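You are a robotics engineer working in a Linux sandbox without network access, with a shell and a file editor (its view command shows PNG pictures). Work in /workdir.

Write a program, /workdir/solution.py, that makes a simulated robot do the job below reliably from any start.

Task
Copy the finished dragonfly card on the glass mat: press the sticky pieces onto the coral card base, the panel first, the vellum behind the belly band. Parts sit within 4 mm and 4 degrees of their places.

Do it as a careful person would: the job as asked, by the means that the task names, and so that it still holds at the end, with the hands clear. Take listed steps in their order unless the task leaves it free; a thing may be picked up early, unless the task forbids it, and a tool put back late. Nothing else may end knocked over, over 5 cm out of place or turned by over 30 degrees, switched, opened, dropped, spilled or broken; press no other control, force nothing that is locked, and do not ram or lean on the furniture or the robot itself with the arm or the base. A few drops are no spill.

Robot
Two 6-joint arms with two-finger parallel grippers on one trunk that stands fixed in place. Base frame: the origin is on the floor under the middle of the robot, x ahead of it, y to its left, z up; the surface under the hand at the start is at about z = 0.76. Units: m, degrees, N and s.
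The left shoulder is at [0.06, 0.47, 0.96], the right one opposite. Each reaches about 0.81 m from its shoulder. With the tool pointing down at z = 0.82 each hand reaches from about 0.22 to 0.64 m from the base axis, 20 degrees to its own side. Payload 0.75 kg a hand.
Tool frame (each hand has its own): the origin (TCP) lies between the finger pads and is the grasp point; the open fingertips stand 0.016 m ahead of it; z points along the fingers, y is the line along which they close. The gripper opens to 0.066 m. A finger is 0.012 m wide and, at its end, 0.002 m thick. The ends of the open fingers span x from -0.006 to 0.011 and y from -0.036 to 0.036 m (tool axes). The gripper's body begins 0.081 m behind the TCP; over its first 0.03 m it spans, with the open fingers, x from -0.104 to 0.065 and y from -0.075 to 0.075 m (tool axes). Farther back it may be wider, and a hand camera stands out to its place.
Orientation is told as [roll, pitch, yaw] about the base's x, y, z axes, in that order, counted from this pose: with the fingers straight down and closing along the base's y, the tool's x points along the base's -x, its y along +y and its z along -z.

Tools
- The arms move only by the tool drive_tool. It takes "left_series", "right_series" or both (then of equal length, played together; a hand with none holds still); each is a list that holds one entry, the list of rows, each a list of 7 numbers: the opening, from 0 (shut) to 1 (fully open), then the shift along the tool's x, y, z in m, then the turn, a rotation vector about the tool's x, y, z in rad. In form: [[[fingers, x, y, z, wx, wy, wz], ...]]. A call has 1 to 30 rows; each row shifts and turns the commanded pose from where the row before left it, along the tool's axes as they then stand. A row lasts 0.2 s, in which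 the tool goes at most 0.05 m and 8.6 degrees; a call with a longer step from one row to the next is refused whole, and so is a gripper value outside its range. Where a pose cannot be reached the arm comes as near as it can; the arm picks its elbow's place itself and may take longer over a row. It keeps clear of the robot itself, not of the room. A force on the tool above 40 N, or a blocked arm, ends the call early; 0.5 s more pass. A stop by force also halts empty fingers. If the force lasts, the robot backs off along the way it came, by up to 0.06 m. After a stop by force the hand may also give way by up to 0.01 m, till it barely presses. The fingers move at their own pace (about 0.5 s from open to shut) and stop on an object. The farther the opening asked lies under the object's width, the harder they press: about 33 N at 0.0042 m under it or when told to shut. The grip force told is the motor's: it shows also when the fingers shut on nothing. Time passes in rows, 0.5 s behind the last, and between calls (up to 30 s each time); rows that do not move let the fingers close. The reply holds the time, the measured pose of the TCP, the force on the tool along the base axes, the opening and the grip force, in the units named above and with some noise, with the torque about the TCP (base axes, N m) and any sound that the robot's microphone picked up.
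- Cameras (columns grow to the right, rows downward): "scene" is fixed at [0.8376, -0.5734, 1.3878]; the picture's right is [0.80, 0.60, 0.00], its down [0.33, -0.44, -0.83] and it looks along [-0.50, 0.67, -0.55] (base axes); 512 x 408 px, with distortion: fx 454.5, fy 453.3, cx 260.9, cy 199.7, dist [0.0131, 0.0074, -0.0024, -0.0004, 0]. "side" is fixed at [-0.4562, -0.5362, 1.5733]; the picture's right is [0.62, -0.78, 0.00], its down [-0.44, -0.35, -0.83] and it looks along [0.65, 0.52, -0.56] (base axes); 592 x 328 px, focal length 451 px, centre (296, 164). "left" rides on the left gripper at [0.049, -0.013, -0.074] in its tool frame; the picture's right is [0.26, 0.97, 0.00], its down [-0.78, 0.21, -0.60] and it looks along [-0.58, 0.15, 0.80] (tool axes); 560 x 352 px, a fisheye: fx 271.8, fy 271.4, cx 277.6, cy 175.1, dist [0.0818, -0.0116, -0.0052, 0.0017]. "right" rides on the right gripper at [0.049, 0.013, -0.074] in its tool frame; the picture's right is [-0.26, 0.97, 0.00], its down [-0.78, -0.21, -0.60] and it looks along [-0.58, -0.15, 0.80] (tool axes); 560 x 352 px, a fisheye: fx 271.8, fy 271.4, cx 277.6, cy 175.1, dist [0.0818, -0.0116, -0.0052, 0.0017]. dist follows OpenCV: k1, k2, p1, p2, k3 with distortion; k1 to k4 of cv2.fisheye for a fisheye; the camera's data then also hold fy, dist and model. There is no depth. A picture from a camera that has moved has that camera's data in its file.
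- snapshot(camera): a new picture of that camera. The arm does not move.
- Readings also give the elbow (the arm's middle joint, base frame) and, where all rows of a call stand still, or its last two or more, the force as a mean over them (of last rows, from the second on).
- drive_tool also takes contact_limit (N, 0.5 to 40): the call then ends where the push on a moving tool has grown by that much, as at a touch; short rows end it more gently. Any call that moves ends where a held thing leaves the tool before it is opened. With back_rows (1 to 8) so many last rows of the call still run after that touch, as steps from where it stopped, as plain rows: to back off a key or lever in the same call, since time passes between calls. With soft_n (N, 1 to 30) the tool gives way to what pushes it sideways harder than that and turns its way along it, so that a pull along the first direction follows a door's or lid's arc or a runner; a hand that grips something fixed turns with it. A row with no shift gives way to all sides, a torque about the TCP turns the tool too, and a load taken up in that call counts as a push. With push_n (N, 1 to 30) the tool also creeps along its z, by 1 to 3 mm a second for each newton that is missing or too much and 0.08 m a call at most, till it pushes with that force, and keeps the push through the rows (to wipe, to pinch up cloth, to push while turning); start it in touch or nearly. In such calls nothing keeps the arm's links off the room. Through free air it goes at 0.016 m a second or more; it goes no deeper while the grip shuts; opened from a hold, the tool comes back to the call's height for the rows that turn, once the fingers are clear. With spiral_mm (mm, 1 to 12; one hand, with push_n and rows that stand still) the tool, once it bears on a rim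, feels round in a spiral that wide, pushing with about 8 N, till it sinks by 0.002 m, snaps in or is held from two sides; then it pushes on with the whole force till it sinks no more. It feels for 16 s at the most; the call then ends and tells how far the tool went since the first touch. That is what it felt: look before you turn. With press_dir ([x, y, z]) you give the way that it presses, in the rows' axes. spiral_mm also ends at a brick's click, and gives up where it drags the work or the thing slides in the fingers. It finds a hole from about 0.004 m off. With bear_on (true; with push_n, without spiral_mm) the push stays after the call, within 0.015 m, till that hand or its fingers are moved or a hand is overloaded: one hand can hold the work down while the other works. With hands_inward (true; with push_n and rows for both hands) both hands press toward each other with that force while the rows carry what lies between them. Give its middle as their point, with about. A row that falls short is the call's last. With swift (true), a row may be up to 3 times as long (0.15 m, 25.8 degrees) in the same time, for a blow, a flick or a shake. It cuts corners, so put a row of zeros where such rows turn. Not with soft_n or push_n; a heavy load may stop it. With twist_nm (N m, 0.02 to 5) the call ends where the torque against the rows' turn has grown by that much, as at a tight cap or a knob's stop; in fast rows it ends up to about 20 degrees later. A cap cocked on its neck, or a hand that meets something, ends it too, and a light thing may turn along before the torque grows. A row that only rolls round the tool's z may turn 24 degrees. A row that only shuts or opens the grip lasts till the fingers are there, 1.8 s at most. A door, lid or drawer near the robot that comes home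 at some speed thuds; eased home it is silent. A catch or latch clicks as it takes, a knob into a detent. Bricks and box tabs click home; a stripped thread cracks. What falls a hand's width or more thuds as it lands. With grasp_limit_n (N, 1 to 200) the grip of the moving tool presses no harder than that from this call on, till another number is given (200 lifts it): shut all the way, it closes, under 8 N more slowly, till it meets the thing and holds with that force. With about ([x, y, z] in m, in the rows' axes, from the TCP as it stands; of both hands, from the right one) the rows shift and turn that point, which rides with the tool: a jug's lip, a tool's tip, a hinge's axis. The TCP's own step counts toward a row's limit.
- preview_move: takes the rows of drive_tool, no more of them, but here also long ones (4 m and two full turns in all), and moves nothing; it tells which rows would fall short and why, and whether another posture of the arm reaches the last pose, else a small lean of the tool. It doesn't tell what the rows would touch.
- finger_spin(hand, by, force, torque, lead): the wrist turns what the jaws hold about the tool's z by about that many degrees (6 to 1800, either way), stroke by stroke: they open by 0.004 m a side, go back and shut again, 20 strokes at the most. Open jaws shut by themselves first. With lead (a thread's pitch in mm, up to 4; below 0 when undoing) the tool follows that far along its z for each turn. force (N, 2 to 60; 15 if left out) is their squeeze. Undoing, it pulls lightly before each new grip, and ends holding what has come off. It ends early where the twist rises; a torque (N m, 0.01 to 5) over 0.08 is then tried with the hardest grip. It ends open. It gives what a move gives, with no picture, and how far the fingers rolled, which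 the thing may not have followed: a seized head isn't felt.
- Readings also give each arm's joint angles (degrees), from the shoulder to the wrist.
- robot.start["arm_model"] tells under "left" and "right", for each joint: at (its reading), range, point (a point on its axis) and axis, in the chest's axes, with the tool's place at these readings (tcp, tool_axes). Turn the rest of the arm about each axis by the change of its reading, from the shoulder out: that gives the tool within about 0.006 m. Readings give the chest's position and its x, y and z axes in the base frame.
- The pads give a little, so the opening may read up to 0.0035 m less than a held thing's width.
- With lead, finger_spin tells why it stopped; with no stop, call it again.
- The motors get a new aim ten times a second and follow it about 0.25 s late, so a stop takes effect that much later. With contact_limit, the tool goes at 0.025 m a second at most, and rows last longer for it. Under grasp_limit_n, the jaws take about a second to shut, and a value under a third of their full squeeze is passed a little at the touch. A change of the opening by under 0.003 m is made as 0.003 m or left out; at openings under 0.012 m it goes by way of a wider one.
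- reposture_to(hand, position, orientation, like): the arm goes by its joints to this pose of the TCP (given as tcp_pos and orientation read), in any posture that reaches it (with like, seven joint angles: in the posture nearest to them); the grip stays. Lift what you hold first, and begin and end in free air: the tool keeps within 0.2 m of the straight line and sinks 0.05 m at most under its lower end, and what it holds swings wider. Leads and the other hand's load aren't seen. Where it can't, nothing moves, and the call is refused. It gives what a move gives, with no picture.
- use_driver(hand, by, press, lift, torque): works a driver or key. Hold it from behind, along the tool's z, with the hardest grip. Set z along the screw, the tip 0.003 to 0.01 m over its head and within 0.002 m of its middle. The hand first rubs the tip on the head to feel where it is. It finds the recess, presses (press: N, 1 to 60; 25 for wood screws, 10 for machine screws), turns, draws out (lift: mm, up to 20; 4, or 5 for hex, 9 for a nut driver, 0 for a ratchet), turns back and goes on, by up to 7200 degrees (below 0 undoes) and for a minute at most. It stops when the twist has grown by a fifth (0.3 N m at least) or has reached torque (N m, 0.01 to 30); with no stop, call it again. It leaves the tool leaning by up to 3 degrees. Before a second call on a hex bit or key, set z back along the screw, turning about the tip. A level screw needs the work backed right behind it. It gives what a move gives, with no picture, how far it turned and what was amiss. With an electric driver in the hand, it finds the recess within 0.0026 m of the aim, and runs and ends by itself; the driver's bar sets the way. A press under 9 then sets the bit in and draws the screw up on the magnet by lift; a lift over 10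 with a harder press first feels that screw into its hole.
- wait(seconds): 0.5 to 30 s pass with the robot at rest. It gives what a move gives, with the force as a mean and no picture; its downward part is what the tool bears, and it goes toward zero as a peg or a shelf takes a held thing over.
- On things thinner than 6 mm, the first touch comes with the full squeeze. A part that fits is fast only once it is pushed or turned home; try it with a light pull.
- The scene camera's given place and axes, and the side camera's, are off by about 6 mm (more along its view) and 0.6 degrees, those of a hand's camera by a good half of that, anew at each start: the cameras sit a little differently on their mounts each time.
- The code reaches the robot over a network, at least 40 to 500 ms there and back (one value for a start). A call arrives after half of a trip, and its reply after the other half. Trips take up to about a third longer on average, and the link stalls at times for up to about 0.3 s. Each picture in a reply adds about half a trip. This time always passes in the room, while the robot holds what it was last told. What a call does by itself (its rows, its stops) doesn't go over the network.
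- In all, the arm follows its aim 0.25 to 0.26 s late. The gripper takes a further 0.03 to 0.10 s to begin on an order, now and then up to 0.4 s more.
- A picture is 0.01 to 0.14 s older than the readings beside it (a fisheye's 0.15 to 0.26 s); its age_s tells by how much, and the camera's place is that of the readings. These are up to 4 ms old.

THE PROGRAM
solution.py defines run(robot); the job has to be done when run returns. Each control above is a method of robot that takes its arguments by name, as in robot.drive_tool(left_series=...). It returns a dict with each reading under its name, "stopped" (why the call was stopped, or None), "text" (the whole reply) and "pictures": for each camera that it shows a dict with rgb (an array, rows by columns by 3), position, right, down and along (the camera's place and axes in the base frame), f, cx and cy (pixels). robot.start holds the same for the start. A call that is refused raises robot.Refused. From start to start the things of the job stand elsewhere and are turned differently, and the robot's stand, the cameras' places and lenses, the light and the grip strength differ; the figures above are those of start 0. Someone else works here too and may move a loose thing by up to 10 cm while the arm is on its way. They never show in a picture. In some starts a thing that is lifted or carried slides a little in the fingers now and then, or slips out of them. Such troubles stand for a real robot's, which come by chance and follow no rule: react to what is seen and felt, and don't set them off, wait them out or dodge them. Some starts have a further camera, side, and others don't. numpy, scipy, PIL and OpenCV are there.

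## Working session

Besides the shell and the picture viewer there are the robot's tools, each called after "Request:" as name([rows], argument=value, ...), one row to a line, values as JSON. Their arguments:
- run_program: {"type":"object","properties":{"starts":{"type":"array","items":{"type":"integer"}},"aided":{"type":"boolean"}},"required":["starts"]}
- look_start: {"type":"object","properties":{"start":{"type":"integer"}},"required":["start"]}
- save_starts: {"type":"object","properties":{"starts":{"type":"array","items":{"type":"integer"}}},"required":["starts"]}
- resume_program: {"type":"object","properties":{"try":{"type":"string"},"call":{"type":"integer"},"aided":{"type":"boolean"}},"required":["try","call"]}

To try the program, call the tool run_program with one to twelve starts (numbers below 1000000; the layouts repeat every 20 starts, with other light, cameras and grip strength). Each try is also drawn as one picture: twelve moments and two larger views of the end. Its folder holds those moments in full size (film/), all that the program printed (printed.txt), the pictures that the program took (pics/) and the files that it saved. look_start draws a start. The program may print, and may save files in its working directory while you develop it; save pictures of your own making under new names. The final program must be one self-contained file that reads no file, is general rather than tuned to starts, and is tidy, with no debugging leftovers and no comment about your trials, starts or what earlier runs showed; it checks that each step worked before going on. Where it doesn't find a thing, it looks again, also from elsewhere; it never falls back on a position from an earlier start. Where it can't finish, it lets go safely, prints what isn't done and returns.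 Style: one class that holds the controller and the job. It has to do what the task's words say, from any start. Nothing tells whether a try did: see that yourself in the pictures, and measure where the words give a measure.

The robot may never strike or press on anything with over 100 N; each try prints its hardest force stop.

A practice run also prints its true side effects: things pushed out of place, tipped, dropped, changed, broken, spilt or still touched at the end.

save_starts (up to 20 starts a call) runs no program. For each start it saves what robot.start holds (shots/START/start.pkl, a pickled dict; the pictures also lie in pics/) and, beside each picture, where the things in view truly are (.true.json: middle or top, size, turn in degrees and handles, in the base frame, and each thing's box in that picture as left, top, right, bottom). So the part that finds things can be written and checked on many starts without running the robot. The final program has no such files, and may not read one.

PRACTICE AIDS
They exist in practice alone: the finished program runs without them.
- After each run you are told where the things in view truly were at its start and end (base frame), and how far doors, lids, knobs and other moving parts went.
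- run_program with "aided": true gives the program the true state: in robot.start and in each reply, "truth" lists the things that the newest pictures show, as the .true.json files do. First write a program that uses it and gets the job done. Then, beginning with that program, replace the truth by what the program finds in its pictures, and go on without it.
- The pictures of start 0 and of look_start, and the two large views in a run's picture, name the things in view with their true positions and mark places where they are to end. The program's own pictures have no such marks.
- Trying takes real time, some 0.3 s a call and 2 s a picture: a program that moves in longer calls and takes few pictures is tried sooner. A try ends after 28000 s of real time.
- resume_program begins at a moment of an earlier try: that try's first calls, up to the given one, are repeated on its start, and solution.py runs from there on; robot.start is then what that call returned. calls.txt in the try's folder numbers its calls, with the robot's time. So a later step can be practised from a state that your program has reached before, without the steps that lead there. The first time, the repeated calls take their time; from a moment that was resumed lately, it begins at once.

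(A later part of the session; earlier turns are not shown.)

```bash
cd /workdir; wc -l job.py spy.py; sed -n 1,420p job.py
```

```text
  966 job.py
   91 spy.py
 1057 total
"""Assemble the dragonfly card: the panel goes on with the left hand, the toppers with the right.

The joints read some degrees off and stick, so the hand cameras lead: each picture is fitted to the known
outlines, and one Kalman filter tracks the joints' offsets, the cameras' mounts and the poses of all things.
A thing's frame lies in the middle of its top face, x to the robot's right and y away from it.
A hand's frame has the tool's axes and lies at the corner of the fingertips that leads when the hand leans.
"""
from contextlib import contextmanager
from types import SimpleNamespace

import cv2
import numpy as np
from numpy.linalg import inv, norm
from scipy.optimize import lsq_linear
from scipy.spatial.transform import Rotation

MM, DEG = 0.001, np.pi / 180
HANDS = ('left', 'right')
JOINTS = [0, 1, 3, 4, 5, 6]
SHOULDER = np.eye(6)[1]
EASY_RANGE = np.radians([(-100, 100), (-60, 65), (30, 165), (-170, 170), (15, 120), (-172, 172)])
STIFFNESS = np.array([43, 130, 227, 10, 37, 10])
TIP = np.array([-1.7, 0, 15.6]) * MM
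PAD_MIDDLE = 5.1 * MM
FULL_OPENING = 66 * MM

TABLE, BOARD_TOP, CARD_TOP, PANEL_TOP, CROSSING, LOOKOUT = 0.760, 0.766, 0.778, 0.800, 0.806, 0.960
POST = 15.8 * MM
PANEL_WIDTH, PANEL_THICKNESS, PANEL_OVERHANG = 123 * MM, 2 * MM, 12 * MM
PANEL_TILT = 32 * DEG
PRESS_FORCE, GRIP_FORCE = 8, 4.5
TRIES = 10

# Outlines of the die-cuts in tenths of a millimetre, counter-clockwise round their middles.
BUTTERFLY = """-44,124 -70,103 -84,74 -78,46 -54,12 -59,8 -92,11 -109,2 -120,-15 -126,-37 -110,-58 -86,-68
    -70,-67 -46,-52 -40,-53 -34,-63 -36,-85 -32,-101 -13,-119 12,-124 34,-109 42,-90 41,-68 24,-40 32,-36
    74,-44 100,-36 118,-16 126,6 126,25 112,44 80,60 64,60 22,41 18,47 22,78 10,100 -18,120"""
SMALL_DRAGONFLY = """193,136 180,141 142,140 106,123 65,91 29,50 21,49 4,64 -16,60 -22,50 -20,33 -25,26
    -100,32 -143,22 -168,9 -192,-18 -194,-35 -179,-47 -149,-55 -125,-55 -84,-46 -81,-53 -99,-83 -103,-123
    -95,-139 -80,-141 -50,-128 -30,-110 -6,-62 -3,-34 5,-28 12,-34 40,-96 51,-133 60,-141 74,-141 82,-133
    82,-121 70,-105 35,-29 35,-13 44,-13 84,-37 126,-46 181,-38 192,-31 194,-22 173,1 146,14 99,21 38,11
    32,25 41,31 109,46 149,68 187,109"""
LARGE_DRAGONFLY = """-249,256 -255,228 -253,209 -238,166 -216,130 -252,115 -263,99 -256,88 -238,76 -221,72
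    -217,64 -275,43 -293,27 -293,15 -281,2 -250,-15 -212,-25 -176,-27 -173,-34 -180,-49 -172,-57 -150,-59
    -126,-54 -80,-24 -70,-27 -136,-212 -154,-233 -156,-247 -148,-261 -128,-267 -111,-257 -108,-227 -44,-62
    -38,-57 -30,-62 -27,-81 -17,-100 14,-123 34,-120 42,-104 41,-85 48,-81 98,-118 151,-137 173,-138
    211,-128 213,-117 205,-86 209,-82 241,-83 248,-77 243,-63 211,-28 273,-3 293,19 283,47 265,67 231,89
    170,105 87,96 10,71 5,79 23,90 32,105 25,132 11,141 -3,142 -19,135 -30,120 -38,119 -82,198 -126,241
    -153,256 -187,266 -223,267"""

# The parts in the order of work, in mm and degrees. colour: the mix of red, green and blue that is higher
# inside the outline than outside; place: the top's middle on the model card; spots: where to press; seat: the
# post on the topper board; grip: x, y and turn; width and depth: of that grip; droop: how far it hangs down.
PARTS = {
    'panel': dict(outline=(123, 173), colour=(1, -1, 0), thickness=2, place=(0, 0, 2),
                  spots=[(0, 0), (0, 60), (0, -60)]),
    'vellum': dict(outline=(123, 27), colour=(0, 0, 1), thickness=0.4, place=(0, -44, 2.5),
                   spots=[(0, 0), (-25, 0), (-50, 0), (25, 0), (50, 0)],
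                   seat=(0, -75), grip=(26, 0, 0), width=27, depth=8.5, droop=55),
    'band': dict(outline=(123, 27), colour=(0.5, -1, 0), thickness=0.7, place=(0, -44, 3.2),
                 spots=[(0, 0), (-40, 0), (40, 0)], seat=(0, -20), grip=(0, 0, 0), width=26.5, depth=3),
    'large dragonfly': dict(outline=LARGE_DRAGONFLY, colour=(0, 1, 0), thickness=4, place=(-28.5, -28.2, 6.8),
                            spots=[(-3, 5)], seat=(-52, 56), grip=(-4, -4.8, -23.5), width=46.5, depth=4.5),
    'label': dict(outline=(55, 13.5), colour=(-0.75, 0.5, 0.5), thickness=2.5, place=(34.2, 48.7, 4.5),
                  spots=[(0, 0)], seat=(55, 35), grip=(0, 0, 0), width=13, depth=3),
    'small dragonfly': dict(outline=SMALL_DRAGONFLY, colour=(0, 1, 0), thickness=4, place=(32, 11.9, 6),
                            spots=[(3, -1)], seat=(52, 84), grip=(2.9, -3.3, 22.5), width=22.5, depth=4),
    'butterfly': dict(outline=BUTTERFLY, colour=(0, 1, 0), thickness=4, place=(-30.6, 57.1, 6),
                      spots=[(0, 1)], seat=(98, -50), grip=(-0.3, -0.6, -32), width=18.5, depth=4),
}
BASES = {
    'card': dict(outline=(133, 181), colour=(1, -0.5, 0)),
    'board': dict(outline=(240, 200), colour=(0, 0, -1)),
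}

# A finger's silhouette as its camera sees it, in mm (the hand's frame, y counted outward from the pad).
FINGER_EDGES = [((9.85, 2.43, -1.09), (17.24, 17.99, -37.46)),
                ((5.54, 0, -0.1), (0.51, 0, -0.5)),
                ((-0.14, -0.05, -1.04), (-14.8, 4.02, -41.55))]
FINGER_MIDDLE = (4.7, 8, -17.6)
FINGER_SHADOW = [(10.2, 2, 0.3), (10.2, 0, 0.3), (0, 0, -0.1), (-14.8, 4, -41.6), (-29.3, 8, -81.6), (-58.3, 8, -115.6),
                 (-58.3, 90, -115.6), (23.7, 90, -50.6), (23.7, 27, -45.6), (17.2, 18, -37.6)]


def frame(axes, origin):
    return np.vstack([np.column_stack([axes, origin]), [0, 0, 0, 1]])


def rotation(vector):
    return cv2.Rodrigues(np.array(vector, float))[0]


def shift(x=0.0, y=0.0, z=0.0):
    return frame(np.eye(3), [x, y, z])


def turn(x=0.0, y=0.0, z=0.0):
    return frame(rotation([x, y, z]), [0, 0, 0])


def step_of(pose):
    """A pose as shift and rotation vector."""
    return np.r_[pose[:3, 3], Rotation.from_matrix(pose[:3, :3]).as_rotvec()]


def pose_of(step):
    return frame(rotation(step[3:]), step[:3])


def gap(start, goal):
    """The shift and the turn, along the base's axes, from one pose to another."""
    return np.r_[goal[:3, 3] - start[:3, 3], step_of(goal @ inv(start))[3:]]


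def carry(pose, points):
    return points @ pose[:3, :3].T + pose[:3, 3]


def unit(vectors):
    return vectors / (norm(vectors, axis=-1, keepdims=True) + 1e-12)


def level(x, y, z):
    """The frame of a thing that lies square to the robot."""
    return shift(x, y, z) @ turn(z=-90 * DEG)


def levelled(pose):
    return shift(*pose[:3, 3]) @ turn(z=np.arctan2(pose[1, 0], pose[0, 0]))


def leaning(hand, angle=30 * DEG):
    """A hand in the frame of what it touches: the fingers close along y and the wrist leans to its own side."""
    return turn(z=np.pi * (hand == 'left')) @ turn(y=np.pi + angle)


def spread(slide, lift, tilt, spin):
    """The doubt about a flat thing's pose, from millimetres and degrees."""
    return np.array([slide * MM, slide * MM, lift * MM, tilt * DEG, tilt * DEG, spin * DEG])


def eased(count):
    parts = np.linspace(0, 1, count + 1)[1:]
    return parts ** 2 * (3 - 2 * parts)


class CardMaker:
    """A step that goes wrong raises InterruptedError and is tried afresh; a RuntimeError ends the job."""

    def __init__(self, robot):
        self.robot = robot
        self.now = robot.start
        self.arms = {hand: self.make_arm(hand) for hand in HANDS}
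        self.things = {}
        self.slots = {}
        self.doubt = np.zeros((0, 0))
        for hand in HANDS:
            self.add_unknown((hand, 'joints'), np.array([1, 1, 1, 3, 3, 3]) * DEG)
            self.add_unknown((hand, 'camera'), np.repeat([4 * MM, 0.4 * DEG], 3))
        for name, facts in {**BASES, **PARTS}.items():
            self.add_thing(name, **facts)
        self.add_unknown('fingers', np.zeros(6))

    # ---------------------------------------------------------------- kinematics

    def make_arm(self, hand):
        model = self.now['arm_model'][hand]
        chest = np.array(self.now['chest position'])
        picture = self.now['pictures'][hand]
        camera_axes = Rotation.from_matrix(np.transpose([picture['right'], picture['down'], picture['along']]))
        tool_axes = Rotation.from_matrix(np.transpose(model['tool_axes']))
        return SimpleNamespace(
            at=np.radians(model['at'])[JOINTS], limits=np.radians(model['range'])[JOINTS],
            points=np.array(model['point'])[JOINTS] + chest, axes=unit(np.array(model['axis'])[JOINTS]),
            tip=frame(tool_axes.as_matrix(), model['tcp'] + chest) @ shift(*TIP),
            mount=inv(self.reading(hand)) @ frame(camera_axes.as_matrix(), picture['position']), aligned=False,
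            offsets=np.zeros(6), aim=self.reading(hand), grip=1.0,
            slack=np.radians([[0, -0.95, -0.55, 0, 0, 0], [0.15, 1.05, 0.33, 0, 0, 0]]).T,
            slack_doubt=np.array([np.diag([0.5, width]) ** 2 for width in (0.1, 0.4, 0.15, 0, 0, 0)]) * DEG ** 2)

    def reading(self, hand):
        axes = Rotation.from_euler('xyz', self.now[hand + '_orientation'], degrees=True).as_matrix() * [-1, 1, -1]
        return frame(axes, self.now[hand + '_tcp_pos']) @ shift(*TIP)

    def forward(self, hand, angles):
        """The hand's pose at these joint angles, and its Jacobian."""
        arm = self.arms[hand]
        pose, points, axes = np.eye(4), [], []
        for point, axis, angle in zip(arm.points, arm.axes, angles - arm.at):
            points.append(carry(pose, point))
            axes.append(pose[:3, :3] @ axis)
            swing = rotation(axis * angle)
            pose = pose @ frame(swing, point - swing @ point)
        pose = pose @ arm.tip
        return pose, np.hstack([np.cross(axes, pose[:3, 3] - points), axes]).T

    def angles(self, hand):
        """The joint readings, sharpened by the finer reading of the tool's pose."""
        angles = np.radians(self.now[hand + '_joint angles'])[JOINTS]
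        pose, jacobian = self.forward(hand, angles)
        weight = np.repeat([7.0, 1.2], 3)
        system = np.vstack([jacobian * weight[:, None], np.eye(6)])
        target = np.r_[gap(pose, self.reading(hand)) * weight, np.zeros(6)]
        return angles + np.linalg.lstsq(system, target, rcond=None)[0]

    def stance(self, hand, angles=None):
        """The hand's true pose and Jacobian at these readings or the present ones, as far as pictures have shown."""
        return self.forward(hand, (self.angles(hand) if angles is None else angles) + self.arms[hand].offsets)

    def inverse(self, hand, goal, angles=None):
        """The readings that bring the hand nearest to a pose; at the end of a joint's range it tilts."""
        angles = np.clip(self.angles(hand) if angles is None else angles, *EASY_RANGE.T)
        weight = np.array([100, 100, 100, 1, 1, 5])
        for _ in range(40):
            pose, jacobian = self.stance(hand, angles)
            bounds = np.clip(EASY_RANGE.T - angles, -0.2, 0.2)
            change = lsq_linear(jacobian * weight[:, None], gap(pose, goal) * weight, bounds, 'bvls').x
            angles = angles + change
            if np.abs(change).max() < 1e-4:
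                break
        return angles

    def nearest(self, hand, goal):
        return self.stance(hand, self.inverse(hand, goal))[0]

    # ---------------------------------------------------------------- motion

    def command(self, hand, aims, **options):
        arm, rows = self.arms[hand], []
        for aim in aims:
            step = step_of(shift(*TIP) @ inv(arm.aim) @ aim @ shift(*-TIP))
            count = int(max(1, np.ceil(norm(step[:3]) / 0.048), np.ceil(norm(step[3:]) / 0.145)))
            step /= count
            rows += [[arm.grip, *rotation(step[3:] * i).T @ step[:3], *step[3:]] for i in range(count)]
            arm.aim = aim
        for first in range(0, len(rows), 30):
            series = [np.array(rows[first:first + 30]).tolist()]
            self.now = self.robot.drive_tool(**{hand + '_series': series}, **options)
            if self.now['stopped']:
                arm.aim = self.forward(hand, self.aim_for(hand, self.angles(hand), 0))[0]
                arm.slack_doubt[:, 0, 0] += (0.5 * DEG) ** 2
                raise InterruptedError(self.now['stopped'])

    def load_on(self, hand, angles):
        """The shoulder's sag and friction grow with the arm's reach."""
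        reach = norm(self.forward(hand, angles)[1][:2, 0])
        return 1 + SHOULDER * (reach - 0.55) / 0.7

    def aim_for(self, hand, angles, way):
        """A joint rests short of its aim by a sag, and by its friction in the way that it went."""
        arm = self.arms[hand]
        aim = angles + (arm.slack[:, 0] + way * arm.slack[:, 1]) * self.load_on(hand, angles)
        return np.clip(aim, arm.limits[:, 0] + DEG, arm.limits[:, 1] - DEG)

    def follow(self, hand, path, free=True):
        """Lead the joints through a list of readings. In free air they are left relaxed, so that they don't creep."""
        start = mark = self.angles(hand)
        aims, way, run = [], np.zeros(6), np.zeros(6)
        for angles in path:
            moves = np.abs(angles - mark) > 0.03 * DEG
            turned = moves & (np.sign(angles - mark) != way)
            way = np.where(turned, np.sign(angles - mark), way)
            run = np.where(turned, 0, run) + moves * np.abs(angles - mark)
            mark = np.where(moves, angles, mark)
            aims.append(self.aim_for(hand, angles, way))
        aims += [aims[-1]] * 2
        rest = [self.aim_for(hand, path[-1], 0)] * free
        self.command(hand, [self.forward(hand, aim)[0] for aim in aims + rest])
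        if free:
            self.learn_slack(hand, aims[-1], self.angles(hand) - start, way, run)

    def learn_slack(self, hand, aimed, moved, way, run):
        arm, angles = self.arms[hand], self.angles(hand)
        drift = 0.04 * DEG + 0.015 * norm(moved[1:3]) + 0.004 * norm(moved)
        for joint, seen in enumerate((aimed - angles) / self.load_on(hand, angles)):
            sticky = arm.slack[joint, 1] > 0
            row = np.array([1, way[joint]])
            doubt = arm.slack_doubt[joint] + np.diag([1, 0.1 * sticky]) * drift ** 2
            if sticky and run[joint] > 0 and moved[joint] * way[joint] < 0.03 * DEG and abs(moved[joint]) < 0.2 * DEG:
                arm.slack[joint] += np.array([way[joint], 0.5]) * np.clip(run[joint], 0.1 * DEG, 0.2 * DEG) / 2
            elif run[joint] > 0 or not sticky:
                limit = 0.15 * DEG + 0.5 * abs(moved[joint]) if sticky else 2 * DEG
                gain = doubt @ row / (row @ doubt @ row + ((0.08 if sticky else 0.25) * DEG) ** 2)
                arm.slack[joint] += gain * np.clip(seen - row @ arm.slack[joint], -limit, limit)
                doubt = doubt - np.outer(gain, row @ doubt)
            arm.slack[joint, 1] = np.clip(arm.slack[joint, 1], 0.02 * DEG * sticky, 2.5 * DEG)
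            arm.slack_doubt[joint] = doubt

    def glide(self, hand, end, pace=30 * MM):
        """Turn each joint evenly, so that the hand goes by about pace a row."""
        start = self.angles(hand)
        count = int(np.abs(end - start).max() * 0.55 / pace) + 2
        self.follow(hand, start + np.outer(eased(count), end - start))

    def trace(self, hand, poses, free=True):
        path = [self.angles(hand)]
        for pose in poses:
            path.append(self.inverse(hand, pose, path[-1]))
        if norm(gap(self.stance(hand, path[-1])[0], poses[-1])[:3]) > 10 * MM:
            raise InterruptedError(f'the {hand} hand cannot reach there')
        self.follow(hand, path[1:], free)

    def line(self, hand, goal, pace=15 * MM):
        start = self.stance(hand)[0]
        way = gap(start, goal)
        count = int(max(norm(way[:3]), norm(way[3:]) * 0.2) / pace) + 2
        self.trace(hand, [frame(rotation(way[3:] * part) @ start[:3, :3], start[:3, 3] + way[:3] * part)
                          for part in eased(count)])

    def cross(self, hand, goal, pace=20 * MM):
        """Go to a pose by a way that clears all that lies on the table."""
        start = self.stance(hand)[0]
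        if start[2, 3] < CROSSING - 3 * MM:
            self.rise(hand, CROSSING - start[2, 3])
        self.line(hand, shift(z=max(0, CROSSING - goal[2, 3])) @ goal, pace)
        if goal[2, 3] < CROSSING - 3 * MM:
            self.line(hand, goal, 6 * MM)

    def settle(self, hand, goal, within=1 * MM):
        goal = self.nearest(hand, goal)
        for _ in range(6):
            miss = gap(self.stance(hand)[0], goal)
            if norm(miss[:3]) < within and norm(miss[3:]) < DEG:
                return
            self.line(hand, goal, 4 * MM)

    def rise(self, hand, height, pace=4 * MM):
        self.glide(hand, self.angles(hand) + SHOULDER * height / self.stance(hand)[1][2, 1], pace)

    def alight(self, hand, goal):
        """Come down on a pose: the other joints are trimmed first, and the shoulder alone does the last bit."""
        stalls = 0
        for step in range(10):
            angles, end = self.angles(hand), self.inverse(hand, goal)
            end[3:] = np.where(np.abs(end - angles)[3:] < 0.7 * DEG, angles[3:], end[3:])
            pose, jacobian = self.stance(hand, end)
            end[:3] += np.linalg.solve(jacobian[:3, :3], gap(pose, goal)[:3])
            height = (angles - end)[1] * jacobian[2, 1]
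            astray = np.abs(end - angles) * np.maximum(norm(jacobian[:3], axis=0), 0.1) > 0.6 * MM
            clearance = gap(goal, self.stance(hand)[0])[2]
            astray &= (SHOULDER == 0) & (step < 5) & (clearance > 2 * MM)
            if height < 0.5 * MM and not astray.any() or stalls == 2:
                return
            left = min(clearance, 5 * MM) if astray.any() else 0.35 * height * (height > 2 * MM)
            end = np.where(astray | (SHOULDER == 1), end + SHOULDER * left / jacobian[2, 1], angles)
            self.glide(hand, end, 3 * MM)
            stalls += left == 0 and (self.angles(hand) - angles)[1] < 0.03 * DEG

    @contextmanager
    def bearing_down(self, hand, force):
        """Bend each joint's spring by its share of a downward force at the fingertips, and ease off afterwards."""
        angles, jacobian = self.angles(hand), self.stance(hand)[1]
        bend = -force * jacobian[2] / STIFFNESS - SHOULDER * 2 * MM / jacobian[2, 1]
        self.follow(hand, angles + np.outer([0.1, 0.3, 0.6, 1], bend), free=False)
        yield
        self.follow(hand, angles + np.outer([1, 0.6, 0.3, 0], bend), free=False)
        self.rise(hand, 12 * MM)

    def set_grip(self, hand, opening, force=200):
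        arm = self.arms[hand]
        arm.grip = float(np.clip(opening / FULL_OPENING, 0, 1))
        self.command(hand, [arm.aim], grasp_limit_n=force)
        return self.now[hand + '_gripper_width']

    def open_wide(self, hand):
        if self.arms[hand].grip < 1:
            self.set_grip(hand, FULL_OPENING)

    def reposture(self, hand, goal):
        """Go to a pose by the robot's own move, after which its commanded pose is known exactly."""
        tool = goal @ shift(*-TIP)
        orientation = Rotation.from_matrix(tool[:3, :3] * [-1, 1, -1]).as_euler('xyz', degrees=True)
        like = np.insert(np.degrees(self.inverse(hand, goal)), 2, 0)
        self.now = self.robot.reposture_to(hand=hand, position=tool[:3, 3].tolist(),
                                           orientation=orientation.tolist(), like=like.tolist())
        self.arms[hand].aim = goal

    # ---------------------------------------------------------------- what is known of hands and things

    def add_unknown(self, name, doubt):
        self.slots[name] = slice(len(self.doubt), len(self.doubt) + 6)
        self.doubt = np.pad(self.doubt, (0, 6))
        self.loosen(name, doubt)

    def loosen(self, name, doubt):
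        slot = self.slots[name]
        self.doubt[slot, slot] += np.diag(np.square(doubt))

    def add_thing(self, name, outline, colour, thickness=0, place=(0, 0, 0), spots=(), seat=(0, 0), grip=(0, 0, 0),
                  width=0, depth=0, droop=0):
        if isinstance(outline, str):
            corners = np.array([pair.split(',') for pair in outline.split()], float) * MM / 10
        else:
            corners = np.array([(1, 1), (-1, 1), (-1, -1), (1, -1)]) * outline * MM / 2
        ring = np.vstack([corners, corners[:1]])
        along = np.r_[0, np.cumsum(norm(np.diff(ring, axis=0), axis=1))]
        marks = np.linspace(0, along[-1], 150, endpoint=False) + along[-1] / 300
        before, points, after = (np.column_stack([np.interp(marks + lead, along, ring[:, 0]),
                                                  np.interp(marks + lead, along, ring[:, 1]), 0 * marks])
                                 for lead in (-0.6 * MM, 0, 0.6 * MM))
        smooth = norm(after - before, axis=1) > 1.1 * MM
        tangents = unit(after - before)[smooth]
        self.things[name] = SimpleNamespace(
            name=name, corners=corners, colour=np.float32(colour), points=points[smooth], tangents=tangents,
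            normals=np.cross(tangents, [0, 0, 1]), sides=tangents[:, :2] ** 2,
            thickness=thickness * MM, place=shift(*np.array(place) * MM),
            spots=[shift(x * MM, y * MM) for x, y in spots],
            seat=shift(seat[0] * MM, seat[1] * MM, POST + thickness * MM),
            grip=shift(grip[0] * MM, grip[1] * MM) @ turn(z=grip[2] * DEG), width=width * MM, depth=depth * MM,
            droop=droop * MM, lean=30 * DEG, pose=np.eye(4), holder=None, seated=True, taken_at=None)
        self.add_unknown(name, np.zeros(6))

    def put(self, name, pose, doubt, holder=None):
        """Start afresh on a thing's pose, which counts from its holder's hand or from the base."""
        slot = self.slots[name]
        self.doubt[slot, :] = self.doubt[:, slot] = 0
        self.loosen(name, doubt)
        self.things[name].pose, self.things[name].holder = pose, holder

    def where(self, name):
```

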